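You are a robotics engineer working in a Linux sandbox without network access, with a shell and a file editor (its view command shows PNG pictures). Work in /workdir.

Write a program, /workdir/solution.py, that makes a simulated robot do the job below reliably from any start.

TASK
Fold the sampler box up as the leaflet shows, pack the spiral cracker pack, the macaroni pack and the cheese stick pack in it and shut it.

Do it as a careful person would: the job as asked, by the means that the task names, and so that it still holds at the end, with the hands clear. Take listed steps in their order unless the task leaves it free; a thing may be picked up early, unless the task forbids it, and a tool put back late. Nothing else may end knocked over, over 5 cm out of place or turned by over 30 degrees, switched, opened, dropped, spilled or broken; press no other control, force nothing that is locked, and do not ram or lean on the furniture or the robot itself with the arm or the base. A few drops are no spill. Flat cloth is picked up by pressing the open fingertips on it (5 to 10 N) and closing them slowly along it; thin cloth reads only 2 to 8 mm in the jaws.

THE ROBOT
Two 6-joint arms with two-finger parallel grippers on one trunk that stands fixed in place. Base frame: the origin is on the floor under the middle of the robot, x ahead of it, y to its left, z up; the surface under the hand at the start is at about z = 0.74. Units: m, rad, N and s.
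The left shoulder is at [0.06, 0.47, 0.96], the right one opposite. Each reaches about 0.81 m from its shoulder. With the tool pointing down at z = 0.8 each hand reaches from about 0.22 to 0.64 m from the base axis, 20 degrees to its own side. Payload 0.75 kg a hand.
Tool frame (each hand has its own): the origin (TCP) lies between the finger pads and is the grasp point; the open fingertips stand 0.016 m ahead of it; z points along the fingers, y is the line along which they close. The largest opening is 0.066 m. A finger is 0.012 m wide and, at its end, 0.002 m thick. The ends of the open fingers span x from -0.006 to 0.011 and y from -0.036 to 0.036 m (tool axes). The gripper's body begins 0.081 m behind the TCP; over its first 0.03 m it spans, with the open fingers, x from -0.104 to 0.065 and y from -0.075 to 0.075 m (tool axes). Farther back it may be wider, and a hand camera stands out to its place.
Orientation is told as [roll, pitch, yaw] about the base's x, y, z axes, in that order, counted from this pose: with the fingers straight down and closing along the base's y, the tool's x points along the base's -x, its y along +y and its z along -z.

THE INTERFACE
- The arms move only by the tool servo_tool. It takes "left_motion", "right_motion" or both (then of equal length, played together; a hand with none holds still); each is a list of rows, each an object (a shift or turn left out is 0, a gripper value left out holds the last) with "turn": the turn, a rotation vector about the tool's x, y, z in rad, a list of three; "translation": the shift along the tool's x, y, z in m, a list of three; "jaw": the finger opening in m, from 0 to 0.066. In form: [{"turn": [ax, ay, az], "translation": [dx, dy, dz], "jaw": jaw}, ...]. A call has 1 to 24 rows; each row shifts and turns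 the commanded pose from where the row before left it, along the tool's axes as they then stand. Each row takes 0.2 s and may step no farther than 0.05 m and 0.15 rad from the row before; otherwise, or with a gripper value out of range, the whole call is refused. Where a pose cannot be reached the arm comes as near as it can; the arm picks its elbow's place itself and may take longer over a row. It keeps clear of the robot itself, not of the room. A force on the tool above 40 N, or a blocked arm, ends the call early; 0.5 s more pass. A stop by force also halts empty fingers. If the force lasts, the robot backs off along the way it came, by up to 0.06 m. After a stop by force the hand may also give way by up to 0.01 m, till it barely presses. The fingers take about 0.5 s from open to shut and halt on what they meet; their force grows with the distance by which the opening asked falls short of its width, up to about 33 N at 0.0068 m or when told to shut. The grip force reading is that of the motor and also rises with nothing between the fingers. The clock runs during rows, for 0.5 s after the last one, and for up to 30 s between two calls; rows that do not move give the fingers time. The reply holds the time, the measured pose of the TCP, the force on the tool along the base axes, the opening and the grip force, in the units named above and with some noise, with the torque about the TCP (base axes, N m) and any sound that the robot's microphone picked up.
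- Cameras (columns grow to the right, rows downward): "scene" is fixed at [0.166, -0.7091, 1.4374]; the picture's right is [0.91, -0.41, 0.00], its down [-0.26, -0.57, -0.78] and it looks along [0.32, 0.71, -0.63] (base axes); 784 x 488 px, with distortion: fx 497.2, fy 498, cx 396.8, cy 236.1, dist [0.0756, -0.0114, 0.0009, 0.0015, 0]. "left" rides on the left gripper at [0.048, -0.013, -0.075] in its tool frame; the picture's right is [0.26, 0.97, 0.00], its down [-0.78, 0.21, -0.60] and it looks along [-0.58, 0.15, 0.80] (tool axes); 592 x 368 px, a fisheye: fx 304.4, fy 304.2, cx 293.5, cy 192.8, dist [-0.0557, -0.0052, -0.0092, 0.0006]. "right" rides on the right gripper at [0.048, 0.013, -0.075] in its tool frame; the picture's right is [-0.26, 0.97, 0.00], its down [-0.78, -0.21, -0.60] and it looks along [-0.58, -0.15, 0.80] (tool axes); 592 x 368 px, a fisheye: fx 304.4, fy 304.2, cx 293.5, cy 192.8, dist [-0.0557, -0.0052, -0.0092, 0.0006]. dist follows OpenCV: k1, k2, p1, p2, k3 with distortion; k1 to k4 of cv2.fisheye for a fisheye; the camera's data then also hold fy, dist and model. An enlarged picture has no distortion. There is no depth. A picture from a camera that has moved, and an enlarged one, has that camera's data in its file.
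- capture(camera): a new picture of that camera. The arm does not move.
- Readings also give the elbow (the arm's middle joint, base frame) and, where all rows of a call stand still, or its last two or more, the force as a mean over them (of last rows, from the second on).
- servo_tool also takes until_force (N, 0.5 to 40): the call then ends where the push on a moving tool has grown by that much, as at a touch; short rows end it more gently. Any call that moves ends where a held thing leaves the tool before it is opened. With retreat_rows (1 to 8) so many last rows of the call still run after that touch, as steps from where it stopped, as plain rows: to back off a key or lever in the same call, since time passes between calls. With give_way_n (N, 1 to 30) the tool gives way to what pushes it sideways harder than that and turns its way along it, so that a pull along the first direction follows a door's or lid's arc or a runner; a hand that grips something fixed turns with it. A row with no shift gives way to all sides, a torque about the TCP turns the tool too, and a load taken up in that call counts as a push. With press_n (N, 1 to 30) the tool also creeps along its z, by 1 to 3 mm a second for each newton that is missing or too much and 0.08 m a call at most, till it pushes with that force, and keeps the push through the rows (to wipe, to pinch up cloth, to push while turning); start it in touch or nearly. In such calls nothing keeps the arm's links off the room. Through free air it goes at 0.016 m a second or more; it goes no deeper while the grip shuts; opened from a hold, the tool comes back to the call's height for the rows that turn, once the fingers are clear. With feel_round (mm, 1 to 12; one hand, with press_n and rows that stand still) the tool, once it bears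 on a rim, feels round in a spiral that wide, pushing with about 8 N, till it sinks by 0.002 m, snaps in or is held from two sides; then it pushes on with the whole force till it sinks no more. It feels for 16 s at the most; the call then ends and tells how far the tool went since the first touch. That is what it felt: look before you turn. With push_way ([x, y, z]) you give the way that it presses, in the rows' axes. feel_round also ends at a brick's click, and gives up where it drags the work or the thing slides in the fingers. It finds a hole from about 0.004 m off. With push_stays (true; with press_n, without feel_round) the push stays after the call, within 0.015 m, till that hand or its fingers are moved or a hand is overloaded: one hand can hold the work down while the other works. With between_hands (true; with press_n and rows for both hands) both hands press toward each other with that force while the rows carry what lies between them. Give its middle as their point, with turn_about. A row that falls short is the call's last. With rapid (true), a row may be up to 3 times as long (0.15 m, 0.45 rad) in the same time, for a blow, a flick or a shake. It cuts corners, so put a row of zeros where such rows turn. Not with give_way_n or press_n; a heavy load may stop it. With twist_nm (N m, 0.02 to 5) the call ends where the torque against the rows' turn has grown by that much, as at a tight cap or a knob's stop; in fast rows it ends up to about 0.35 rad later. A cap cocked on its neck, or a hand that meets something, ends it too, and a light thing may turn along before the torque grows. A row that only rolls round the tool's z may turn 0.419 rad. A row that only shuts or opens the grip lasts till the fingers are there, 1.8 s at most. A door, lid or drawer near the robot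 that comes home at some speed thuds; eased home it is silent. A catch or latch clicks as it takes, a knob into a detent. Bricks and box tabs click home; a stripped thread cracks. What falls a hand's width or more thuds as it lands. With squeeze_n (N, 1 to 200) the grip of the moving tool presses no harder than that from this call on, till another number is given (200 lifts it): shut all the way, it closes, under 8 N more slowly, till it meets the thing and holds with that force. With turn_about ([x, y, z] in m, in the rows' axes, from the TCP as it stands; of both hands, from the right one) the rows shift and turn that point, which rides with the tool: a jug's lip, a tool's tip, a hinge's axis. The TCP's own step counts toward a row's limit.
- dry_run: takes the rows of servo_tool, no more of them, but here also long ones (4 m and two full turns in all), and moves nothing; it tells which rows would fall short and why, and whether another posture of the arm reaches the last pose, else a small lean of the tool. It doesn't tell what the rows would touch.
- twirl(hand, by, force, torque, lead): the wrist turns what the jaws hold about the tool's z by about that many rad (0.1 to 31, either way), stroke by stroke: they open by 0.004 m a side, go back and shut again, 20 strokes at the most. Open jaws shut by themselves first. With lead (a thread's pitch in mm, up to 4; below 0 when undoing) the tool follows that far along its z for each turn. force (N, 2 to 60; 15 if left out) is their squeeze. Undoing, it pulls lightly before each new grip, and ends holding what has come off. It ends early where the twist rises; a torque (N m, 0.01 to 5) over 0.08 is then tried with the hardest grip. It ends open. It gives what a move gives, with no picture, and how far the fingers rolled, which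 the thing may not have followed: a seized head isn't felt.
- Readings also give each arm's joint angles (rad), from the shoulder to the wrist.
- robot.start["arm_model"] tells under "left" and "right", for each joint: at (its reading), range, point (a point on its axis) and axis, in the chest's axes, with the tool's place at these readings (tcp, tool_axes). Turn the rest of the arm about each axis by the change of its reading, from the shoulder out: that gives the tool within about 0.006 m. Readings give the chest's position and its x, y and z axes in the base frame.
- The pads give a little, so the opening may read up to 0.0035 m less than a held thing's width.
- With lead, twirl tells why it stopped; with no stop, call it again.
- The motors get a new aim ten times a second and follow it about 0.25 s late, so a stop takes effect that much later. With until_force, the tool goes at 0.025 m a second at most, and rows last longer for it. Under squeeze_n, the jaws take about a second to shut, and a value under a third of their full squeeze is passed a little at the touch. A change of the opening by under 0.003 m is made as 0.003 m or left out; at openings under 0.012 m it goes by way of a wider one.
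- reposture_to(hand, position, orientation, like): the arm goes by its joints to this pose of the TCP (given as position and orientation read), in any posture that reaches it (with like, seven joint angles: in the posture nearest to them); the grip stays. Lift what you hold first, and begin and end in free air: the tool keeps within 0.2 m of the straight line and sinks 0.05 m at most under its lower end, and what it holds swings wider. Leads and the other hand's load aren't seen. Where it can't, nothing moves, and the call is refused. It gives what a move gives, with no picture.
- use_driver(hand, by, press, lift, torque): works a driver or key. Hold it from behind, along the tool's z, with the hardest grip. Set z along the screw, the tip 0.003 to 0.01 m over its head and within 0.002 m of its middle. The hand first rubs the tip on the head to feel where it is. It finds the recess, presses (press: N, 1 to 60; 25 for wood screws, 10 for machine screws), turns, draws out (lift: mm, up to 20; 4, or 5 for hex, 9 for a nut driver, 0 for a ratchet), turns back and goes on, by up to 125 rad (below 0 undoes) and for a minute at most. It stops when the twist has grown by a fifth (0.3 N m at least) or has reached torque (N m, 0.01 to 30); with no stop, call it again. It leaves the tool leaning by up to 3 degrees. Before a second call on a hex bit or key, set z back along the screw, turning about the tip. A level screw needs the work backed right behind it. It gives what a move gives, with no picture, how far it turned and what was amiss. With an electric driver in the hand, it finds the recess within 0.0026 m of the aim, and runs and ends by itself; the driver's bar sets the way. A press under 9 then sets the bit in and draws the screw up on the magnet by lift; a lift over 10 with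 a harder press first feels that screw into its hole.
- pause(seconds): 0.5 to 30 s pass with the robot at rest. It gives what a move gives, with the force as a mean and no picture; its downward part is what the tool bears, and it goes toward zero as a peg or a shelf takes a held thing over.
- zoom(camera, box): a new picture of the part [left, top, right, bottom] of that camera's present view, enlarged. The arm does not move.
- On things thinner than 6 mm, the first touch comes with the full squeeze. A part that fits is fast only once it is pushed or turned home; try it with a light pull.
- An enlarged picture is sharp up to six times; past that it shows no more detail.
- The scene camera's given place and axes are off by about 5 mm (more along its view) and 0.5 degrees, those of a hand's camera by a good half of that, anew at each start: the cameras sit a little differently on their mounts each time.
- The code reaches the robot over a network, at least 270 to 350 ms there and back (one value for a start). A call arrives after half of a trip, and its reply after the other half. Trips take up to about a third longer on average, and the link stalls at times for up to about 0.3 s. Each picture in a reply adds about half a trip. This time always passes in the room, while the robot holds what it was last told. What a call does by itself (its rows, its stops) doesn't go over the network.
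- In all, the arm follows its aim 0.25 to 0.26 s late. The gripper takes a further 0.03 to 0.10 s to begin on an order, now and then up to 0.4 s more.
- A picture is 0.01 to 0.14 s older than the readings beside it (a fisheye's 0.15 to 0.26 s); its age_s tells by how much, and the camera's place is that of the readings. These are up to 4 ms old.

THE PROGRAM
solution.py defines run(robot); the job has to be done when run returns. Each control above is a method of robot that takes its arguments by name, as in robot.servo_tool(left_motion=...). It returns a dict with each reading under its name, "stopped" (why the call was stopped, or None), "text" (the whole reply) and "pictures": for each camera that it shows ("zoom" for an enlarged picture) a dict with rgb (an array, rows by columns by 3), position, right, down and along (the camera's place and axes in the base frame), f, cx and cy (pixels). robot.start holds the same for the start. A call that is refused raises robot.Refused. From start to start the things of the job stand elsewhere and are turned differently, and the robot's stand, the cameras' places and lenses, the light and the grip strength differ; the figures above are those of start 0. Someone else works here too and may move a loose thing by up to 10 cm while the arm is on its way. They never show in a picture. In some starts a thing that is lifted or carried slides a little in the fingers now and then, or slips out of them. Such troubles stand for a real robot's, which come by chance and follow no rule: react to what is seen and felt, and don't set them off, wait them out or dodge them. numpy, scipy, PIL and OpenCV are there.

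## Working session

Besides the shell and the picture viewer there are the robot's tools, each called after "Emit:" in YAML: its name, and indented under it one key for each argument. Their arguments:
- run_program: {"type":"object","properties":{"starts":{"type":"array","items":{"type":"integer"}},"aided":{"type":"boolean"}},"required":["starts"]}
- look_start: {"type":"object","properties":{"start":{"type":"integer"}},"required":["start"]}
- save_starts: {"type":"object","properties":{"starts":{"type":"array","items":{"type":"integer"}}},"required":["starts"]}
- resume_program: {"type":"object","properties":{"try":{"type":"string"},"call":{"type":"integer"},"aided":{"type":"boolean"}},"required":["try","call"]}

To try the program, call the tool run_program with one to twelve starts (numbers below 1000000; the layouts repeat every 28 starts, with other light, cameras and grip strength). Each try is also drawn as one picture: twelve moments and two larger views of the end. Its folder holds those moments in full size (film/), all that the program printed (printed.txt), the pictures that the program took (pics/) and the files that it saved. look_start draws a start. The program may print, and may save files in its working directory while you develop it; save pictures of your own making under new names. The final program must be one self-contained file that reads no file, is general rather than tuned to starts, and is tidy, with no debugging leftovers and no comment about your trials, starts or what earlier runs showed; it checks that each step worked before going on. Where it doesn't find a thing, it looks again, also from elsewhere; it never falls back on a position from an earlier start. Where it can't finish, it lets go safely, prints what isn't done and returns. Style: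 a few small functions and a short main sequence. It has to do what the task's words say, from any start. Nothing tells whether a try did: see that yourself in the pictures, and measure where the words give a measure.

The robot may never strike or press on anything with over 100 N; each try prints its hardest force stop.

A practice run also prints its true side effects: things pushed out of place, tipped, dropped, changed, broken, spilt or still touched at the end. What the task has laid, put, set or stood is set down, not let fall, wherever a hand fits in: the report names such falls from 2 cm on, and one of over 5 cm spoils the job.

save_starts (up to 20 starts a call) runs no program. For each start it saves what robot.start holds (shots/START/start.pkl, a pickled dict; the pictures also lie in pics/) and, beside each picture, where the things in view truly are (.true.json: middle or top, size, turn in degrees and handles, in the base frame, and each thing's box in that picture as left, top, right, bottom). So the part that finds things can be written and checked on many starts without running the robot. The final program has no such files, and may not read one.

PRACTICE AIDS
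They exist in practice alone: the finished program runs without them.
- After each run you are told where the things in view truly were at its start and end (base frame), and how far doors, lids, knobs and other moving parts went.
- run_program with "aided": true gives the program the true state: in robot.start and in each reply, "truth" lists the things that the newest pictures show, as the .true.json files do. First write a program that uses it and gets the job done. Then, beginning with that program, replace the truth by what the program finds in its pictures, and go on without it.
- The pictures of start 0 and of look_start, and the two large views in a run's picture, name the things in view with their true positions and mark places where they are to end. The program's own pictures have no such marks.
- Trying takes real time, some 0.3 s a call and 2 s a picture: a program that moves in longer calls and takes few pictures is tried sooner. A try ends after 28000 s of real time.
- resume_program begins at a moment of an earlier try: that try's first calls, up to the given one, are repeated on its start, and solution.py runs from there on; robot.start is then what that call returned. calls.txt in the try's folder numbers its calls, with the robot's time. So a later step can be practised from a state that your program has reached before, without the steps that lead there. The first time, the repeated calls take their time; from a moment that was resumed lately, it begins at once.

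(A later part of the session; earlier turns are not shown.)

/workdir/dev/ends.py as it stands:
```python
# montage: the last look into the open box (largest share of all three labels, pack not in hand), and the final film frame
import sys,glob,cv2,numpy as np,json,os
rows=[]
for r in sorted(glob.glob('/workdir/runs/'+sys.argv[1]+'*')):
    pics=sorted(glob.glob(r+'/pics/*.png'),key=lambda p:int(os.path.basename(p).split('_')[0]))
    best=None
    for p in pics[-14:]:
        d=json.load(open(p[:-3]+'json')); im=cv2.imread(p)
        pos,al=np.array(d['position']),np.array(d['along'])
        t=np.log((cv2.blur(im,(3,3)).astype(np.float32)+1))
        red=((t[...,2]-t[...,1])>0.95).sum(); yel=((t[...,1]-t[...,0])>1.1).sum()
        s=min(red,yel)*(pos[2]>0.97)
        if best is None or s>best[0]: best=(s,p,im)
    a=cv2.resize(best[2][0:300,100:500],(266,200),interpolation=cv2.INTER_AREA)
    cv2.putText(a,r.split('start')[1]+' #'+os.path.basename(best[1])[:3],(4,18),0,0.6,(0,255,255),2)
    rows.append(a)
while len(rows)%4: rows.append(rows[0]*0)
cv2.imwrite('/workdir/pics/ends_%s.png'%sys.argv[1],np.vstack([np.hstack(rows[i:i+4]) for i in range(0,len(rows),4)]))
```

Emit:
run_program:
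  starts: [244,245,246,247,248,249,250,251,252,253,254,255]
  aided: true

```text
start 244: the program ran to its end; ended at 1549 s after 689 calls; force stops 0; side effects: none; picture: runs/093_start244/film.png
truly, at the start (base frame, m): sampler box middle [0.488, 0.056, 0.741], turned 162.0 degrees; spiral cracker pack middle [0.636, 0.332, 0.754], turned -15.0 degrees; sampler box inside top [0.488, 0.054, 0.743], turned 162.0 degrees; macaroni pack middle [0.457, 0.359, 0.754], turned -73.0 degrees; cheese stick pack middle [0.549, -0.431, 0.754], turned 154.0 degrees; sampler box lid middle [0.425, -0.143, 0.741], turned to -0.0 degrees (shut 90.0, open 0.0); sampler box right lid wing middle [0.327, -0.116, 0.741], turned to 0.0 degrees (shut 90.0, open 0.0); sampler box lid flap middle [0.395, -0.236, 0.741], turned to 0.0 degrees (shut 90.0, open 0.0); sampler box back wall middle [0.456, -0.046, 0.741], turned to -0.0 degrees (shut 90.0, open 0.0); sampler box left lid wing middle [0.52, -0.177, 0.741], turned to 0.0 degrees (shut 90.0, open 0.0); sampler box right back ear middle [0.349, -0.012, 0.741], turned to 0.0 degrees (shut 90.0, open 0.0); sampler box left back ear middle [0.562, -0.08, 0.741], turned to 0.0 degrees (shut 90.0, open 0.0); sampler box right front ear middle [0.414, 0.193, 0.741], turned to -0.0 degrees (shut 90.0, open 0.0); sampler box right side middle [0.381, 0.09, 0.741], turned to -0.0 degrees (shut 90.0, open 0.0); sampler box inner wall middle [0.538, 0.213, 0.741], turned to -0.0 degrees (shut 90.0, open 0.0); sampler box wall top middle [0.53, 0.186, 0.741], turned to -0.0 degrees (shut 90.0, open 0.0)
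truly, at the end (base frame, m): sampler box inside top [0.434, 0.028, 0.743], turned 178.0 degrees; sampler box wall top middle [0.437, 0.108, 0.792], turned to 92.2 degrees (shut 90.0, open 0.0); sampler box front wall middle [0.437, 0.111, 0.767], turned to 89.5 degrees (shut 90.0, open 0.0); sampler box inner wall middle [0.437, 0.104, 0.767], turned to 87.0 degrees (shut 90.0, open 0.0); sampler box lid flap middle [0.437, 0.1, 0.769], turned to 86.6 degrees (shut 90.0, open 0.0)
truly, parts that move: sampler box lid turns from 90 (shut) to 0 (open) degrees: -0 at the start, -1.3 to 93.2 on the way, 93.2 at the end; sampler box right lid wing turns from 90 (shut) to 0 (open) degrees: 0 at the start, 0 to 172 on the way, 95.1 at the end; sampler box lid flap turns from 90 (shut) to 0 (open) degrees: 0 at the start, 0 to 112.9 on the way, 86.6 at the end; sampler box back wall turns from 90 (shut) to 0 (open) degrees: -0 at the start, -5.2 to 90.6 on the way, 87.6 at the end; sampler box left lid wing turns from 90 (shut) to 0 (open) degrees: 0 at the start, 0 to 172 on the way, 96.2 at the end; sampler box right back ear turns from 90 (shut) to 0 (open) degrees: 0 at the start, -74.6 to 157.1 on the way, 89.5 at the end; sampler box left back ear turns from 90 (shut) to 0 (open) degrees: 0 at the start, -78.7 to 158.5 on the way, 91.9 at the end; sampler box right front ear turns from 90 (shut) to 0 (open) degrees: -0 at the start, -74.6 to 157.9 on the way, 89.6 at the end
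done

start 245: the program ran to its end; ended at 1361 s after 614 calls; force stops 0; side effects: none; picture: runs/093_start245/film.png
truly, at the start (base frame, m): sampler box middle [0.389, -0.079, 0.741], turned 171.0 degrees; spiral cracker pack middle [0.451, 0.159, 0.754], turned 73.0 degrees; sampler box inside top [0.389, -0.081, 0.743], turned 171.0 degrees; macaroni pack middle [0.332, 0.266, 0.754], turned -89.0 degrees; cheese stick pack middle [0.469, -0.445, 0.754], turned -67.0 degrees; sampler box right front ear middle [0.297, 0.046, 0.741], turned to -0.0 degrees (shut 90.0, open 0.0); sampler box inner wall middle [0.416, 0.083, 0.741], turned to -0.0 degrees (shut 90.0, open 0.0); sampler box wall top middle [0.412, 0.055, 0.741], turned to -0.0 degrees (shut 90.0, open 0.0); sampler box front wall middle [0.407, 0.027, 0.741], turned to -0.0 degrees (shut 90.0, open 0.0); sampler box right back ear middle [0.261, -0.166, 0.741], turned to 0.0 degrees (shut 90.0, open 0.0); sampler box back wall middle [0.372, -0.185, 0.741], turned to -0.0 degrees (shut 90.0, open 0.0); sampler box right side middle [0.279, -0.06, 0.741], turned to 0.0 degrees (shut 90.0, open 0.0); sampler box right lid wing middle [0.254, -0.272, 0.741], turned to 0.0 degrees (shut 90.0, open 0.0); sampler box lid middle [0.355, -0.285, 0.741], turned to 0.0 degrees (shut 90.0, open 0.0); sampler box left front ear middle [0.518, 0.009, 0.741], turned to -0.0 degrees (shut 90.0, open 0.0); sampler box leaflet middle [0.591, -0.074, 0.89], turned -91.0 degrees
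truly, at the end (base frame, m): sampler box inside top [0.404, 0.031, 0.743], turned -180.0 degrees; sampler box wall top middle [0.404, 0.111, 0.792], turned to 92.0 degrees (shut 90.0, open 0.0); sampler box front wall middle [0.404, 0.114, 0.767], turned to 89.5 degrees (shut 90.0, open 0.0); sampler box inner wall middle [0.404, 0.107, 0.767], turned to 87.2 degrees (shut 90.0, open 0.0); sampler box lid flap middle [0.404, 0.102, 0.767], turned to 85.9 degrees (shut 90.0, open 0.0)
truly, parts that move: sampler box right front ear turns from 90 (shut) to 0 (open) degrees: -0 at the start, -76.4 to 157.3 on the way, 89.6 at the end; sampler box inner wall turns from 90 (shut) to 0 (open) degrees: -0 at the start, -0 to 132.1 on the way, 87.2 at the end; sampler box wall top turns from 90 (shut) to 0 (open) degrees: -0 at the start, -0.6 to 94.4 on the way, 92 at the end; sampler box front wall turns from 90 (shut) to 0 (open) degrees: -0 at the start, -4.8 to 90.7 on the way, 89.5 at the end; sampler box right back ear turns from 90 (shut) to 0 (open) degrees: 0 at the start, -76.4 to 154.6 on the way, 89.5 at the end; sampler box back wall turns from 90 (shut) to 0 (open) degrees: -0 at the start, -5.8 to 90.5 on the way, 87.6 at the end; sampler box right side turns from 90 (shut) to 0 (open) degrees: 0 at the start, 0 to 160.3 on the way, 91.5 at the end; sampler box right lid wing turns from 90 (shut) to 0 (open) degrees: 0 at the start, 0 to 172 on the way, 96.6 at the end
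done

start 246: the program ran to its end; ended at 1280 s after 580 calls; force stops 0; side effects: none; picture: runs/093_start246/film.png
truly, at the start (base frame, m): sampler box middle [0.451, 0.152, 0.741], turned -165.0 degrees; spiral cracker pack middle [0.452, 0.466, 0.754], turned 180.0 degrees; sampler box inside top [0.451, 0.151, 0.743], turned -165.0 degrees; macaroni pack middle [0.588, 0.379, 0.754], turned -94.0 degrees; cheese stick pack middle [0.361, -0.301, 0.754], turned 180.0 degrees; sampler box right back ear middle [0.369, 0.021, 0.741], turned to 0.0 degrees (shut 90.0, open 0.0); sampler box right side middle [0.342, 0.124, 0.741], turned to 0.0 degrees (shut 90.0, open 0.0); sampler box inner wall middle [0.409, 0.312, 0.741], turned to -0.0 degrees (shut 90.0, open 0.0); sampler box right lid wing middle [0.406, -0.079, 0.741], turned to 0.0 degrees (shut 90.0, open 0.0); sampler box wall top middle [0.416, 0.284, 0.741], turned to -0.0 degrees (shut 90.0, open 0.0); sampler box front wall middle [0.423, 0.256, 0.741], turned to -0.0 degrees (shut 90.0, open 0.0); sampler box left front ear middle [0.532, 0.285, 0.741], turned to -0.0 degrees (shut 90.0, open 0.0); sampler box back wall middle [0.478, 0.049, 0.741], turned to -0.0 degrees (shut 90.0, open 0.0); sampler box right front ear middle [0.315, 0.228, 0.741], turned to -0.0 degrees (shut 90.0, open 0.0); sampler box lid middle [0.503, -0.05, 0.741], turned to 0.0 degrees (shut 90.0, open 0.0); sampler box left side middle [0.559, 0.181, 0.741], turned to 0.0 degrees (shut 90.0, open 0.0)
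truly, at the end (base frame, m): sampler box inside top [0.407, 0.03, 0.743], turned 179.0 degrees; sampler box wall top middle [0.408, 0.11, 0.792], turned to 92.5 degrees (shut 90.0, open 0.0); sampler box front wall middle [0.408, 0.114, 0.767], turned to 89.5 degrees (shut 90.0, open 0.0); sampler box inner wall middle [0.408, 0.106, 0.767], turned to 86.7 degrees (shut 90.0, open 0.0); sampler box lid flap middle [0.408, 0.102, 0.768], turned to 86.0 degrees (shut 90.0, open 0.0)
truly, parts that move: sampler box right back ear turns from 90 (shut) to 0 (open) degrees: 0 at the start, -76.7 to 157.6 on the way, 89.5 at the end; sampler box right side turns from 90 (shut) to 0 (open) degrees: 0 at the start, 0 to 160.4 on the way, 91.4 at the end; sampler box inner wall turns from 90 (shut) to 0 (open) degrees: -0 at the start, -0 to 130.5 on the way, 86.7 at the end; sampler box right lid wing turns from 90 (shut) to 0 (open) degrees: 0 at the start, 0 to 172 on the way, 96.5 at the end; sampler box wall top turns from 90 (shut) to 0 (open) degrees: -0 at the start, -0.4 to 95 on the way, 92.5 at the end; sampler box front wall turns from 90 (shut) to 0 (open) degrees: -0 at the start, -4.8 to 90.7 on the way, 89.5 at the end; sampler box left front ear turns from 90 (shut) to 0 (open) degrees: -0 at the start, -77.9 to 156.6 on the way, 89.6 at the end; sampler box back wall turns from 90 (shut) to 0 (open) degrees: -0 at the start, -5.3 to 90.6 on the way, 87.6 at the end
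done

start 247: the program ran to its end; ended at 1284 s after 602 calls; force stops 0; side effects: none; picture: runs/093_start247/film.png
truly, at the start (base frame, m): sampler box middle [0.407, 0.101, 0.741], turned 174.0 degrees; spiral cracker pack middle [0.598, 0.328, 0.754], turned -177.0 degrees; sampler box inside top [0.407, 0.099, 0.743], turned 174.0 degrees; macaroni pack middle [0.379, 0.481, 0.754], turned 169.0 degrees; cheese stick pack middle [0.344, -0.346, 0.754], turned 160.0 degrees; sampler box lid middle [0.385, -0.107, 0.741], turned to 0.0 degrees (shut 90.0, open 0.0); sampler box right lid wing middle [0.283, -0.099, 0.741], turned to 0.0 degrees (shut 90.0, open 0.0); sampler box back wall middle [0.396, -0.005, 0.741], turned to -0.0 degrees (shut 90.0, open 0.0); sampler box right back ear middle [0.284, 0.007, 0.741], turned to 0.0 degrees (shut 90.0, open 0.0); sampler box lid flap middle [0.374, -0.204, 0.741], turned to 0.0 degrees (shut 90.0, open 0.0); sampler box left lid wing middle [0.485, -0.121, 0.741], turned to 0.0 degrees (shut 90.0, open 0.0); sampler box left back ear middle [0.507, -0.017, 0.741], turned to 0.0 degrees (shut 90.0, open 0.0); sampler box inner wall middle [0.425, 0.265, 0.741], turned to -0.0 degrees (shut 90.0, open 0.0); sampler box right side middle [0.296, 0.113, 0.741], turned to 0.0 degrees (shut 90.0, open 0.0); sampler box wall top middle [0.422, 0.237, 0.741], turned to -0.0 degrees (shut 90.0, open 0.0); sampler box leaflet middle [0.64, 0.011, 0.89], turned -89.0 degrees
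truly, at the end (base frame, m): sampler box inside top [0.408, 0.029, 0.743], turned 179.0 degrees; sampler box wall top middle [0.41, 0.109, 0.792], turned to 92.0 degrees (shut 90.0, open 0.0); sampler box front wall middle [0.41, 0.112, 0.767], turned to 89.5 degrees (shut 90.0, open 0.0); sampler box inner wall middle [0.41, 0.105, 0.767], turned to 87.2 degrees (shut 90.0, open 0.0); sampler box lid flap middle [0.41, 0.101, 0.77], turned to 86.9 degrees (shut 90.0, open 0.0)
truly, parts that move: sampler box lid turns from 90 (shut) to 0 (open) degrees: 0 at the start, -1.1 to 92.8 on the way, 92.8 at the end; sampler box right lid wing turns from 90 (shut) to 0 (open) degrees: 0 at the start, 0 to 172 on the way, 95.6 at the end; sampler box back wall turns from 90 (shut) to 0 (open) degrees: -0 at the start, -6.4 to 90.6 on the way, 87.6 at the end; sampler box right back ear turns from 90 (shut) to 0 (open) degrees: 0 at the start, -76.5 to 158.7 on the way, 90 at the end; sampler box lid flap turns from 90 (shut) to 0 (open) degrees: 0 at the start, 0 to 115.1 on the way, 86.9 at the end; sampler box left lid wing turns from 90 (shut) to 0 (open) degrees: 0 at the start, 0 to 172 on the way, 96.7 at the end; sampler box left back ear turns from 90 (shut) to 0 (open) degrees: 0 at the start, -78.2 to 158.8 on the way, 93.7 at the end; sampler box inner wall turns from 90 (shut) to 0 (open) degrees: -0 at the start, -0 to 134 on the way, 87.2 at the end
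done

start 248: the program ran to its end; ended at 1363 s after 612 calls; force stops 1, the hardest at 40 N; side effects: none; picture: runs/093_start248/film.png
truly, at the start (base frame, m): sampler box middle [0.348, 0.019, 0.741], turned 146.0 degrees; spiral cracker pack middle [0.551, 0.273, 0.754], turned -86.0 degrees; sampler box inside top [0.347, 0.018, 0.743], turned 146.0 degrees; macaroni pack middle [0.387, 0.375, 0.754], turned 78.0 degrees; cheese stick pack middle [0.292, -0.408, 0.754], turned 4.0 degrees; sampler box inner wall middle [0.44, 0.156, 0.741], turned to -0.0 degrees (shut 90.0, open 0.0); sampler box back wall middle [0.289, -0.07, 0.741], turned to -0.0 degrees (shut 90.0, open 0.0); sampler box left back ear middle [0.382, -0.132, 0.741], turned to 0.0 degrees (shut 90.0, open 0.0); sampler box leaflet middle [0.585, -0.089, 0.89], turned -90.0 degrees; sampler box right front ear middle [0.315, 0.171, 0.741], turned to -0.0 degrees (shut 90.0, open 0.0); sampler box wall top middle [0.424, 0.132, 0.741], turned to -0.0 degrees (shut 90.0, open 0.0); sampler box front wall middle [0.408, 0.108, 0.741], turned to -0.0 degrees (shut 90.0, open 0.0); sampler box left lid wing middle [0.315, -0.214, 0.741], turned to 0.0 degrees (shut 90.0, open 0.0); sampler box lid middle [0.232, -0.155, 0.741], turned to 0.0 degrees (shut 90.0, open 0.0); sampler box left side middle [0.441, -0.043, 0.741], turned to -0.0 degrees (shut 90.0, open 0.0); sampler box right back ear middle [0.196, -0.007, 0.741], turned to 0.0 degrees (shut 90.0, open 0.0)
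truly, at the end (base frame, m): sampler box inside top [0.398, 0.034, 0.743], turned 178.0 degrees; sampler box wall top middle [0.401, 0.114, 0.792], turned to 92.4 degrees (shut 90.0, open 0.0); sampler box front wall middle [0.402, 0.118, 0.767], turned to 89.5 degrees (shut 90.0, open 0.0); sampler box inner wall middle [0.401, 0.11, 0.767], turned to 86.8 degrees (shut 90.0, open 0.0); sampler box lid flap middle [0.401, 0.106, 0.771], turned to 87.2 degrees (shut 90.0, open 0.0)
truly, parts that move: sampler box inner wall turns from 90 (shut) to 0 (open) degrees: -0 at the start, -0 to 132.8 on the way, 86.8 at the end; sampler box back wall turns from 90 (shut) to 0 (open) degrees: -0 at the start, -7.1 to 90.6 on the way, 87.6 at the end; sampler box left back ear turns from 90 (shut) to 0 (open) degrees: 0 at the start, -78.5 to 158 on the way, 92.7 at the end; sampler box right front ear turns from 90 (shut) to 0 (open) degrees: -0 at the start, -76.5 to 158.8 on the way, 89.6 at the end; sampler box wall top turns from 90 (shut) to 0 (open) degrees: -0 at the start, -0.3 to 94.8 on the way, 92.4 at the end; sampler box front wall turns from 90 (shut) to 0 (open) degrees: -0 at the start, -8.2 to 90.7 on the way, 89.5 at the end; sampler box left lid wing turns from 90 (shut) to 0 (open) degrees: 0 at the start, 0 to 172 on the way, 96.6 at the end; sampler box lid turns from 90 (shut) to 0 (open) degrees: 0 at the start, -1.1 to 92.5 on the way, 92.5 at the end
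done

start 249: the program ran to its end; ended at 1469 s after 672 calls; force stops 1, the hardest at 40 N; side effects: none; picture: runs/093_start249/film.png
truly, at the start (base frame, m): sampler box middle [0.401, -0.022, 0.741], turned 144.0 degrees; spiral cracker pack middle [0.484, 0.327, 0.754], turned -79.0 degrees; sampler box inside top [0.4, -0.024, 0.743], turned 144.0 degrees; macaroni pack middle [0.341, 0.204, 0.754], turned 148.0 degrees; cheese stick pack middle [0.385, -0.392, 0.754], turned -139.0 degrees; sampler box right front ear middle [0.375, 0.131, 0.741], turned to -0.0 degrees (shut 90.0, open 0.0); sampler box back wall middle [0.337, -0.109, 0.741], turned to -0.0 degrees (shut 90.0, open 0.0); sampler box lid middle [0.277, -0.191, 0.741], turned to -0.0 degrees (shut 90.0, open 0.0); sampler box wall top middle [0.482, 0.087, 0.741], turned to -0.0 degrees (shut 90.0, open 0.0); sampler box inner wall middle [0.499, 0.11, 0.741], turned to -0.0 degrees (shut 90.0, open 0.0); sampler box front wall middle [0.465, 0.064, 0.741], turned to -0.0 degrees (shut 90.0, open 0.0); sampler box left back ear middle [0.428, -0.175, 0.741], turned to 0.0 degrees (shut 90.0, open 0.0); sampler box left lid wing middle [0.357, -0.254, 0.741], turned to 0.0 degrees (shut 90.0, open 0.0); sampler box right side middle [0.311, 0.044, 0.741], turned to 0.0 degrees (shut 90.0, open 0.0); sampler box right back ear middle [0.248, -0.042, 0.741], turned to 0.0 degrees (shut 90.0, open 0.0); sampler box right lid wing middle [0.193, -0.133, 0.741], turned to 0.0 degrees (shut 90.0, open 0.0)
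truly, at the end (base frame, m): sampler box middle [0.41, 0.038, 0.741], turned 180.0 degrees; sampler box inside top [0.41, 0.036, 0.743], turned 180.0 degrees; sampler box wall top middle [0.41, 0.116, 0.792], turned to 92.2 degrees (shut 90.0, open 0.0); sampler box front wall middle [0.41, 0.12, 0.767], turned to 89.5 degrees (shut 90.0, open 0.0); sampler box lid flap middle [0.41, 0.108, 0.775], turned to 88.5 degrees (shut 90.0, open 0.0); sampler box inner wall middle [0.41, 0.113, 0.767], turned to 87.0 degrees (shut 90.0, open 0.0)
truly, parts that move: sampler box right front ear turns from 90 (shut) to 0 (open) degrees: -0 at the start, -75.2 to 157.1 on the way, 89.6 at the end; sampler box back wall turns from 90 (shut) to 0 (open) degrees: -0 at the start, -5.9 to 90.6 on the way, 87.5 at the end; sampler box lid turns from 90 (shut) to 0 (open) degrees: -0 at the start, -1.5 to 91 on the way, 91 at the end; sampler box wall top turns from 90 (shut) to 0 (open) degrees: -0 at the start, -0.5 to 94.4 on the way, 92.2 at the end; sampler box inner wall turns from 90 (shut) to 0 (open) degrees: -0 at the start, -0 to 131.7 on the way, 87 at the end; sampler box front wall turns from 90 (shut) to 0 (open) degrees: -0 at the start, -5.7 to 90.7 on the way, 89.5 at the end; sampler box left back ear turns from 90 (shut) to 0 (open) degrees: 0 at the start, -78.6 to 158.6 on the way, 93.7 at the end; sampler box left lid wing turns from 90 (shut) to 0 (open) degrees: 0 at the start, 0 to 172 on the way, 96.6 at the end
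done

start 250: the program ran to its end; ended at 1443 s after 636 calls; force stops 0; side effects: none; picture: runs/093_start250/film.png
truly, at the start (base frame, m): sampler box middle [0.395, 0.062, 0.741], turned -175.0 degrees; spiral cracker pack middle [0.607, 0.319, 0.754], turned -70.0 degrees; sampler box inside top [0.395, 0.06, 0.743], turned -175.0 degrees; macaroni pack middle [0.513, 0.374, 0.754], turned 180.0 degrees; cheese stick pack middle [0.405, -0.398, 0.754], turned -97.0 degrees; sampler box right back ear middle [0.294, -0.055, 0.741], turned to 0.0 degrees (shut 90.0, open 0.0); sampler box right lid wing middle [0.314, -0.159, 0.741], turned to 0.0 degrees (shut 90.0, open 0.0); sampler box back wall middle [0.405, -0.045, 0.741], turned to -0.0 degrees (shut 90.0, open 0.0); sampler box lid middle [0.415, -0.146, 0.741], turned to 0.0 degrees (shut 90.0, open 0.0); sampler box right side middle [0.284, 0.052, 0.741], turned to 0.0 degrees (shut 90.0, open 0.0); sampler box lid flap middle [0.424, -0.243, 0.741], turned to 0.0 degrees (shut 90.0, open 0.0); sampler box left lid wing middle [0.516, -0.14, 0.741], turned to 0.0 degrees (shut 90.0, open 0.0); sampler box left back ear middle [0.517, -0.034, 0.741], turned to 0.0 degrees (shut 90.0, open 0.0); sampler box leaflet middle [0.623, -0.002, 0.89], turned -88.0 degrees; sampler box inner wall middle [0.38, 0.226, 0.741], turned to -0.0 degrees (shut 90.0, open 0.0); sampler box wall top middle [0.383, 0.198, 0.741], turned to -0.0 degrees (shut 90.0, open 0.0)
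truly, at the end (base frame, m): sampler box middle [0.407, 0.031, 0.741], turned -179.0 degrees; sampler box inside top [0.407, 0.029, 0.743], turned -179.0 degrees; sampler box wall top middle [0.406, 0.109, 0.792], turned to 92.1 degrees (shut 90.0, open 0.0); sampler box front wall middle [0.406, 0.113, 0.767], turned to 89.4 degrees (shut 90.0, open 0.0); sampler box inner wall middle [0.406, 0.106, 0.767], turned to 87.1 degrees (shut 90.0, open 0.0); sampler box lid flap middle [0.406, 0.101, 0.772], turned to 87.5 degrees (shut 90.0, open 0.0)
truly, parts that move: sampler box right back ear turns from 90 (shut) to 0 (open) degrees: 0 at the start, -76.2 to 156.8 on the way, 89.4 at the end; sampler box right lid wing turns from 90 (shut) to 0 (open) degrees: 0 at the start, 0 to 172 on the way, 96.4 at the end; sampler box back wall turns from 90 (shut) to 0 (open) degrees: -0 at the start, -3 to 90.6 on the way, 87.5 at the end; sampler box lid turns from 90 (shut) to 0 (open) degrees: 0 at the start, -1.4 to 92.1 on the way, 92.1 at the end; sampler box right side turns from 90 (shut) to 0 (open) degrees: 0 at the start, 0 to 160.2 on the way, 89.7 at the end; sampler box lid flap turns from 90 (shut) to 0 (open) degrees: 0 at the start, 0 to 114.8 on the way, 87.5 at the end; sampler box left lid wing turns from 90 (shut) to 0 (open) degrees: 0 at the start, 0 to 172 on the way, 96.8 at the end; sampler box left back ear turns from 90 (shut) to 0 (open) degrees: 0 at the start, -78.5 to 157.9 on the way, 93.3 at the end
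done

start 251: the program ran to its end; ended at 1799 s after 802 calls; force stops 1, the hardest at 41 N; side effects: none; picture: runs/093_start251/film.png
truly, at the start (base frame, m): sampler box middle [0.477, -0.015, 0.741], turned -178.0 degrees; spiral cracker pack middle [0.449, 0.251, 0.754], turned 140.0 degrees; sampler box inside top [0.477, -0.016, 0.743], turned -178.0 degrees; macaroni pack middle [0.691, 0.204, 0.754], turned 102.0 degrees; cheese stick pack middle [0.573, -0.386, 0.754], turned -72.0 degrees; sampler box right back ear middle [0.368, -0.125, 0.741], turned to 0.0 degrees (shut 90.0, open 0.0); sampler box back wall middle [0.48, -0.122, 0.741], turned to -0.0 degrees (shut 90.0, open 0.0); sampler box right lid wing middle [0.382, -0.231, 0.741], turned to 0.0 degrees (shut 90.0, open 0.0); sampler box right side middle [0.365, -0.018, 0.741], turned to -0.0 degrees (shut 90.0, open 0.0); sampler box lid middle [0.484, -0.224, 0.741], turned to 0.0 degrees (shut 90.0, open 0.0); sampler box right front ear middle [0.361, 0.089, 0.741], turned to -0.0 degrees (shut 90.0, open 0.0); sampler box inner wall middle [0.471, 0.15, 0.741], turned to -0.0 degrees (shut 90.0, open 0.0); sampler box wall top middle [0.472, 0.121, 0.741], turned to -0.0 degrees (shut 90.0, open 0.0); sampler box front wall middle [0.473, 0.093, 0.741], turned to -0.0 degrees (shut 90.0, open 0.0); sampler box left back ear middle [0.592, -0.118, 0.741], turned to 0.0 degrees (shut 90.0, open 0.0); sampler box left lid wing middle [0.586, -0.224, 0.741], turned to 0.0 degrees (shut 90.0, open 0.0)
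truly, at the end (base frame, m): sampler box inside top [0.417, 0.032, 0.743], turned 177.0 degrees; sampler box wall top middle [0.42, 0.112, 0.792], turned to 91.9 degrees (shut 90.0, open 0.0); sampler box front wall middle [0.421, 0.116, 0.767], turned to 89.5 degrees (shut 90.0, open 0.0); sampler box inner wall middle [0.42, 0.109, 0.767], turned to 87.3 degrees (shut 90.0, open 0.0); sampler box lid flap middle [0.42, 0.104, 0.769], turned to 86.5 degrees (shut 90.0, open 0.0)
truly, parts that move: sampler box right back ear turns from 90 (shut) to 0 (open) degrees: 0 at the start, -76.9 to 156.6 on the way, 89.5 at the end; sampler box back wall turns from 90 (shut) to 0 (open) degrees: -0 at the start, -6.5 to 90.6 on the way, 87.6 at the end; sampler box right lid wing turns from 90 (shut) to 0 (open) degrees: 0 at the start, 0 to 172 on the way, 96.6 at the end; sampler box right side turns from 90 (shut) to 0 (open) degrees: -0 at the start, -0 to 160.4 on the way, 91.4 at the end; sampler box lid turns from 90 (shut) to 0 (open) degrees: 0 at the start, -1.4 to 93.2 on the way, 93.2 at the end; sampler box right front ear turns from 90 (shut) to 0 (open) degrees: -0 at the start, -76.9 to 158 on the way, 89.6 at the end; sampler box inner wall turns from 90 (shut) to 0 (open) degrees: -0 at the start, -0 to 132.8 on the way, 87.3 at the end; sampler box wall top turns from 90 (shut) to 0 (open) degrees: -0 at the start, -0.8 to 94.2 on the way, 91.9 at the end
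done

start 252: the program ran to its end; ended at 1241 s after 568 calls; force stops 0; side effects: none; picture: runs/093_start252/film.png
truly, at the start (base frame, m): sampler box middle [0.502, 0.015, 0.741], turned 178.0 degrees; spiral cracker pack middle [0.637, 0.355, 0.754], turned -7.0 degrees; sampler box inside top [0.502, 0.014, 0.743], turned 178.0 degrees; macaroni pack middle [0.499, 0.334, 0.754], turned 33.0 degrees; cheese stick pack middle [0.508, -0.405, 0.754], turned -83.0 degrees; sampler box right back ear middle [0.387, -0.088, 0.741], turned to 0.0 degrees (shut 90.0, open 0.0); sampler box right side middle [0.39, 0.018, 0.741], turned to 0.0 degrees (shut 90.0, open 0.0); sampler box right lid wing middle [0.395, -0.194, 0.741], turned to 0.0 degrees (shut 90.0, open 0.0); sampler box inner wall middle [0.506, 0.18, 0.741], turned to -0.0 degrees (shut 90.0, open 0.0); sampler box right front ear middle [0.393, 0.126, 0.741], turned to -0.0 degrees (shut 90.0, open 0.0); sampler box wall top middle [0.506, 0.152, 0.741], turned to -0.0 degrees (shut 90.0, open 0.0); sampler box back wall middle [0.499, -0.092, 0.741], turned to -0.0 degrees (shut 90.0, open 0.0); sampler box front wall middle [0.505, 0.123, 0.741], turned to -0.0 degrees (shut 90.0, open 0.0); sampler box lid middle [0.496, -0.194, 0.741], turned to 0.0 degrees (shut 90.0, open 0.0); sampler box lid flap middle [0.494, -0.291, 0.741], turned to 0.0 degrees (shut 90.0, open 0.0); sampler box leaflet middle [0.689, -0.097, 0.89], turned -91.0 degrees
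truly, at the end (base frame, m): sampler box inside top [0.407, 0.034, 0.743], turned 179.0 degrees; sampler box wall top middle [0.408, 0.114, 0.792], turned to 92.4 degrees (shut 90.0, open 0.0); sampler box front wall middle [0.408, 0.118, 0.767], turned to 89.5 degrees (shut 90.0, open 0.0); sampler box inner wall middle [0.408, 0.111, 0.767], turned to 86.8 degrees (shut 90.0, open 0.0); sampler box lid flap middle [0.408, 0.106, 0.765], turned to 84.9 degrees (shut 90.0, open 0.0)
truly, parts that move: sampler box right back ear turns from 90 (shut) to 0 (open) degrees: 0 at the start, -74.8 to 157.2 on the way, 89.5 at the end; sampler box right side turns from 90 (shut) to 0 (open) degrees: 0 at the start, 0 to 159.8 on the way, 91.4 at the end; sampler box right lid wing turns from 90 (shut) to 0 (open) degrees: 0 at the start, 0 to 172 on the way, 96.4 at the end; sampler box inner wall turns from 90 (shut) to 0 (open) degrees: -0 at the start, -0 to 133.7 on the way, 86.8 at the end; sampler box right front ear turns from 90 (shut) to 0 (open) degrees: -0 at the start, -74.8 to 158.2 on the way, 89.6 at the end; sampler box wall top turns from 90 (shut) to 0 (open) degrees: -0 at the start, -0.4 to 95 on the way, 92.4 at the end; sampler box back wall turns from 90 (shut) to 0 (open) degrees: -0 at the start, -4.1 to 90.6 on the way, 87.7 at the end; sampler box front wall turns from 90 (shut) to 0 (open) degrees: -0 at the start, -6.8 to 90.7 on the way, 89.5 at the end
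done

start 253: the program ran to its end; ended at 1347 s after 600 calls; force stops 0; side effects: none; picture: runs/093_start253/film.png
truly, at the start (base frame, m): sampler box middle [0.476, 0.129, 0.741], turned 164.0 degrees; spiral cracker pack middle [0.59, 0.436, 0.754], turned -40.0 degrees; sampler box inside top [0.476, 0.127, 0.743], turned 164.0 degrees; macaroni pack middle [0.68, 0.304, 0.754], turned 14.0 degrees; cheese stick pack middle [0.411, -0.349, 0.754], turned 105.0 degrees; sampler box right lid wing middle [0.321, -0.048, 0.741], turned to 0.0 degrees (shut 90.0, open 0.0); sampler box right back ear middle [0.339, 0.056, 0.741], turned to 0.0 degrees (shut 90.0, open 0.0); sampler box lid middle [0.42, -0.073, 0.741], turned to 0.0 degrees (shut 90.0, open 0.0); sampler box right front ear middle [0.397, 0.263, 0.741], turned to -0.0 degrees (shut 90.0, open 0.0); sampler box back wall middle [0.447, 0.026, 0.741], turned to -0.0 degrees (shut 90.0, open 0.0); sampler box wall top middle [0.513, 0.26, 0.741], turned to -0.0 degrees (shut 90.0, open 0.0); sampler box front wall middle [0.505, 0.232, 0.741], turned to -0.0 degrees (shut 90.0, open 0.0); sampler box inner wall middle [0.52, 0.288, 0.741], turned to -0.0 degrees (shut 90.0, open 0.0); sampler box lid flap middle [0.394, -0.166, 0.741], turned to 0.0 degrees (shut 90.0, open 0.0); sampler box right side middle [0.368, 0.159, 0.741], turned to 0.0 degrees (shut 90.0, open 0.0); sampler box left lid wing middle [0.517, -0.103, 0.741], turned to 0.0 degrees (shut 90.0, open 0.0)
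truly, at the end (base frame, m): sampler box inside top [0.397, 0.028, 0.743], turned 178.0 degrees; sampler box wall top middle [0.399, 0.108, 0.792], turned to 92.8 degrees (shut 90.0, open 0.0); sampler box front wall middle [0.399, 0.112, 0.767], turned to 89.5 degrees (shut 90.0, open 0.0); sampler box inner wall middle [0.399, 0.104, 0.767], turned to 86.4 degrees (shut 90.0, open 0.0); sampler box lid flap middle [0.399, 0.1, 0.77], turned to 86.9 degrees (shut 90.0, open 0.0)
truly, parts that move: sampler box right lid wing turns from 90 (shut) to 0 (open) degrees: 0 at the start, 0 to 172 on the way, 96.5 at the end; sampler box right back ear turns from 90 (shut) to 0 (open) degrees: 0 at the start, -75.9 to 155.4 on the way, 89.5 at the end; sampler box lid turns from 90 (shut) to 0 (open) degrees: 0 at the start, -1.2 to 92.8 on the way, 92.8 at the end; sampler box right front ear turns from 90 (shut) to 0 (open) degrees: -0 at the start, -76 to 158.7 on the way, 89.6 at the end; sampler box back wall turns from 90 (shut) to 0 (open) degrees: -0 at the start, -4.7 to 90.5 on the way, 87.6 at the end; sampler box wall top turns from 90 (shut) to 0 (open) degrees: -0 at the start, -0.7 to 94.8 on the way, 92.8 at the end; sampler box front wall turns from 90 (shut) to 0 (open) degrees: -0 at the start, -6.2 to 90.7 on the way, 89.5 at the end; sampler box inner wall turns from 90 (shut) to 0 (open) degrees: -0 at the start, -0 to 130.7 on the way, 86.4 at the end
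done

start 254: the program ran to its end; ended at 1234 s after 569 calls; force stops 0; side effects: none; picture: runs/093_start254/film.png
truly, at the start (base frame, m): sampler box middle [0.416, 0.107, 0.741], turned 174.0 degrees; spiral cracker pack middle [0.521, 0.359, 0.754], turned 42.0 degrees; sampler box inside top [0.416, 0.105, 0.743], turned 174.0 degrees; macaroni pack middle [0.348, 0.376, 0.754], turned 84.0 degrees; cheese stick pack middle [0.416, -0.406, 0.754], turned 28.0 degrees; sampler box inner wall middle [0.434, 0.271, 0.741], turned to -0.0 degrees (shut 90.0, open 0.0); sampler box wall top middle [0.431, 0.242, 0.741], turned to -0.0 degrees (shut 90.0, open 0.0); sampler box front wall middle [0.428, 0.214, 0.741], turned to -0.0 degrees (shut 90.0, open 0.0); sampler box right front ear middle [0.316, 0.226, 0.741], turned to -0.0 degrees (shut 90.0, open 0.0); sampler box left front ear middle [0.539, 0.202, 0.741], turned to -0.0 degrees (shut 90.0, open 0.0); sampler box right lid wing middle [0.292, -0.093, 0.741], turned to 0.0 degrees (shut 90.0, open 0.0); sampler box lid middle [0.393, -0.101, 0.741], turned to 0.0 degrees (shut 90.0, open 0.0); sampler box back wall middle [0.404, 0.0, 0.741], turned to -0.0 degrees (shut 90.0, open 0.0); sampler box right back ear middle [0.293, 0.013, 0.741], turned to 0.0 degrees (shut 90.0, open 0.0); sampler box lid flap middle [0.383, -0.198, 0.741], turned to 0.0 degrees (shut 90.0, open 0.0); sampler box right side middle [0.304, 0.119, 0.741], turned to 0.0 degrees (shut 90.0, open 0.0)
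truly, at the end (base frame, m): sampler box inside top [0.414, 0.041, 0.743], turned -180.0 degrees; sampler box wall top middle [0.413, 0.121, 0.792], turned to 91.8 degrees (shut 90.0, open 0.0); sampler box front wall middle [0.413, 0.125, 0.767], turned to 89.5 degrees (shut 90.0, open 0.0); sampler box inner wall middle [0.413, 0.117, 0.767], turned to 87.4 degrees (shut 90.0, open 0.0); sampler box lid flap middle [0.413, 0.113, 0.765], turned to 85.1 degrees (shut 90.0, open 0.0)
truly, parts that move: sampler box inner wall turns from 90 (shut) to 0 (open) degrees: -0 at the start, -0 to 134.1 on the way, 87.4 at the end; sampler box wall top turns from 90 (shut) to 0 (open) degrees: -0 at the start, -0.7 to 93.9 on the way, 91.8 at the end; sampler box front wall turns from 90 (shut) to 0 (open) degrees: -0 at the start, -5.6 to 90.6 on the way, 89.5 at the end; sampler box right front ear turns from 90 (shut) to 0 (open) degrees: -0 at the start, -76.5 to 157.7 on the way, 89.6 at the end; sampler box left front ear turns from 90 (shut) to 0 (open) degrees: -0 at the start, -78.5 to 156.9 on the way, 89.6 at the end; sampler box right lid wing turns from 90 (shut) to 0 (open) degrees: 0 at the start, 0 to 172 on the way, 96.8 at the end; sampler box lid turns from 90 (shut) to 0 (open) degrees: 0 at the start, -1.6 to 94.6 on the way, 94.6 at the end; sampler box back wall turns from 90 (shut) to 0 (open) degrees: -0 at the start, -4.3 to 90.6 on the way, 87.7 at the end
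done

start 255: the program ran to its end; ended at 1254 s after 585 calls; force stops 0; side effects: none; picture: runs/093_start255/film.png
truly, at the start (base frame, m): sampler box middle [0.459, 0.007, 0.741], turned 175.0 degrees; spiral cracker pack middle [0.479, 0.269, 0.754], turned 117.0 degrees; sampler box inside top [0.459, 0.005, 0.743], turned 175.0 degrees; macaroni pack middle [0.611, 0.24, 0.754], turned 41.0 degrees; cheese stick pack middle [0.573, -0.493, 0.754], turned -37.0 degrees; sampler box right lid wing middle [0.339, -0.196, 0.741], turned to 0.0 degrees (shut 90.0, open 0.0); sampler box lid middle [0.441, -0.201, 0.741], turned to 0.0 degrees (shut 90.0, open 0.0); sampler box right back ear middle [0.338, -0.089, 0.741], turned to 0.0 degrees (shut 90.0, open 0.0); sampler box back wall middle [0.45, -0.1, 0.741], turned to -0.0 degrees (shut 90.0, open 0.0); sampler box lid flap middle [0.432, -0.298, 0.741], turned to 0.0 degrees (shut 90.0, open 0.0); sampler box left lid wing middle [0.542, -0.214, 0.741], turned to 0.0 degrees (shut 90.0, open 0.0); sampler box right side middle [0.347, 0.017, 0.741], turned to 0.0 degrees (shut 90.0, open 0.0); sampler box left back ear middle [0.561, -0.109, 0.741], turned to 0.0 degrees (shut 90.0, open 0.0); sampler box leaflet middle [0.685, -0.103, 0.89], turned -90.0 degrees; sampler box right front ear middle [0.357, 0.124, 0.741], turned to -0.0 degrees (shut 90.0, open 0.0); sampler box left side middle [0.571, -0.003, 0.741], turned to 0.0 degrees (shut 90.0, open 0.0)
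truly, at the end (base frame, m): sampler box inside top [0.391, 0.03, 0.743], turned 179.0 degrees; sampler box wall top middle [0.393, 0.111, 0.792], turned to 91.4 degrees (shut 90.0, open 0.0); sampler box front wall middle [0.393, 0.114, 0.767], turned to 89.5 degrees (shut 90.0, open 0.0); sampler box inner wall middle [0.392, 0.107, 0.767], turned to 87.8 degrees (shut 90.0, open 0.0); sampler box lid flap middle [0.392, 0.102, 0.77], turned to 86.8 degrees (shut 90.0, open 0.0)
truly, parts that move: sampler box right lid wing turns from 90 (shut) to 0 (open) degrees: 0 at the start, 0 to 172 on the way, 96.1 at the end; sampler box lid turns from 90 (shut) to 0 (open) degrees: 0 at the start, -1.8 to 92.9 on the way, 92.9 at the end; sampler box right back ear turns from 90 (shut) to 0 (open) degrees: 0 at the start, -75.8 to 158.9 on the way, 89.5 at the end; sampler box back wall turns from 90 (shut) to 0 (open) degrees: -0 at the start, -6.4 to 90.6 on the way, 87.6 at the end; sampler box lid flap turns from 90 (shut) to 0 (open) degrees: 0 at the start, 0 to 115.2 on the way, 86.8 at the end; sampler box left lid wing turns from 90 (shut) to 0 (open) degrees: 0 at the start, 0 to 172 on the way, 96.6 at the end; sampler box right side turns from 90 (shut) to 0 (open) degrees: 0 at the start, 0 to 160.1 on the way, 91 at the end; sampler box left back ear turns from 90 (shut) to 0 (open) degrees: 0 at the start, -77.9 to 158.2 on the way, 89.5 at the end
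done
```

```bash
cd /workdir && grep "TROUBLE\|FAIL\|  !\|MOVED" runs/093_*/log.txt | cut -c1-260; python3 dev/ends.py 093; cat dev/tk.sh dev/pk.sh
```

```text
runs/093_start244/log.txt:  TROUBLE 649 the flap does not go in tuck_flap:1666<shut_lid:1674 | F=91 N=91 Ff=90 Nf=90 front=90 top=93 inner=86 lid=72 Fw=97 Nw=97 flap=109
runs/093_start246/log.txt:  fit 494 locate:914<carry FAIL m18 w0.00 err [ 0.4 -1.6  0.2] 
runs/093_start246/log.txt:  MOVED 495 macaroni pack travel:385<look<inspect [0.375 0.032 0.842] [0.407 0.035 0.889] 16 seen at 494
runs/093_start248/log.txt:  TROUBLE 490 the spiral cracker pack slipped out of the fingers carry:1283<put_in:1395 | F=91 Ff=90 Nf=90 front=90 top=93 inner=86 Fw=97 Nw=97 flap=56
runs/093_start249/log.txt:  MOVED 57 macaroni pack travel:385<pick_up<set_aside [0.341 0.204 0.754] [0.339 0.25  0.754] 4 seen at 56
runs/093_start249/log.txt:  MOVED 58 macaroni pack still_there:1240<pick_up<set_aside [0.339 0.25  0.754] [0.339 0.282 0.754] 0 seen at 57
runs/093_start249/log.txt:  MOVED 59 macaroni pack travel:385<pick_up<set_aside [0.339 0.282 0.754] [0.338 0.304 0.754] 0 seen at 58
runs/093_start249/log.txt:  fit 181 locate:914<hold FAIL m16 w0.00 err [-0.   0.7  0. ] 
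runs/093_start249/log.txt:  TROUBLE 358 the tabs do not click home press_tabs_home:1502<roll_inner_wall:1536<lock_front:1551 | F=92 N=92 Ff=89 Nf=90 Fb=93 Nb=94 front=52 top=40 inner=73
runs/093_start250/log.txt:  TROUBLE 300 the tabs do not click home press_tabs_home:1502<roll_inner_wall:1536<lock_front:1551 | F=92 N=92 Ff=90 Nf=89 Fb=93 Nb=92 front=52 top=40 inner=75
runs/093_start250/log.txt:  TROUBLE 355 the tabs do not click home press_tabs_home:1502<roll_inner_wall:1536<lock_front:1551 | F=88 N=88 Nf=88 Fb=92 Nb=92 front=52 top=40 inner=75
runs/093_start251/log.txt:  MOVED 321 sampler box roll_inner_wall:1540<lock_front<traced [0.426 0.042 0.741] [0.444 0.039 0.769] -355 seen at 320
runs/093_start251/log.txt:  TROUBLE 321 stopped in row 3 (right hand): the force on the tool passed its limit at 41 N (the readings are from after the stop); the commanded pose is now the measured one press_tabs_home:1498<roll_inner_wall:1536<lock_front:1551 |
runs/093_start251/log.txt:  MOVED 323 sampler box withdraw:1694<<module><_run_code [0.445 0.04  0.768] [0.445 0.041 0.741] 1 seen at 322
runs/093_start251/log.txt:  TROUBLE 634 the macaroni pack keeps moving pick_up:1267<set_aside:1340<put_in:1391 | F=91 N=91 Ff=90 Nf=90 Fb=93 front=90 top=92 inner=87 Nw=97 flap=56
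runs/093_start253/log.txt:  MOVED 489 macaroni pack close_on:1056<pick_up<set_aside [0.68  0.304 0.754] [0.7   0.304 0.754] -1 seen at 488
runs/093_start253/log.txt:  TROUBLE 489 the fingers missed the macaroni pack close_on:1060<pick_up:1265<set_aside:1340<put_in:1391 | F=91 Ff=90 Nf=90 front=90 top=93 inner=86 Fw=97 Nw=97 flap=57
runs/093_start253/log.txt:  MOVED 503 macaroni pack slide_pack:1324<set_aside<put_in [0.701 0.304 0.754] [0.641 0.336 0.754] -1 seen at 502
runs/093_start254/log.txt:  fit 132 locate:914<hold FAIL m15 w0.00 err [0.4 0.2 0.1] 
runs/093_start254/log.txt:  MOVED 498 cheese stick pack travel:385<pick_up<put_in [ 0.416 -0.406  0.754] [ 0.414 -0.47   0.754] 1 seen at 497
#!/bin/bash
cd /workdir; for d in $(ls -dt runs/* | head -${1:-1} | tac); do echo $d; grep "tuck_flap\|TROUBLE\|END\|^[0-9]* shut_lid" $d/moves.txt | grep -v "MOVED\|settle" | sed -E 's/ [FN][fbw]?=9[0-9]//g; s/ [FN][fb]=89//g; s/ (front|top|inner)=[89][0-9]//g; s/ ?(tuck_flap|shut_lid):[0-9]+(<[a-z_]+)?//; s/ g[0-9]+//g; s/ r\[[^]]*\] e\[[-0-9]+ [-0-9]+ ([-0-9]+)\] F\[[^]]*\] w[0-9.]+/ rz\1/' | cut -c1-150; done
#!/bin/bash
cd /workdir; d=$(ls -dt runs/* | head -1); echo $d; grep "tipped\|TROUBLE\|  pack\|in box.* seen\|END\|STOP" $d/moves.txt | sed -E 's/ [FN][fbw]?=[89][0-9]//g; s/ (front|top|inner)=[89][0-9]//g; s/still_there:[0-9]+/near/; s/find_pack:[0-9]+/find/' | cut -c1-130
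```

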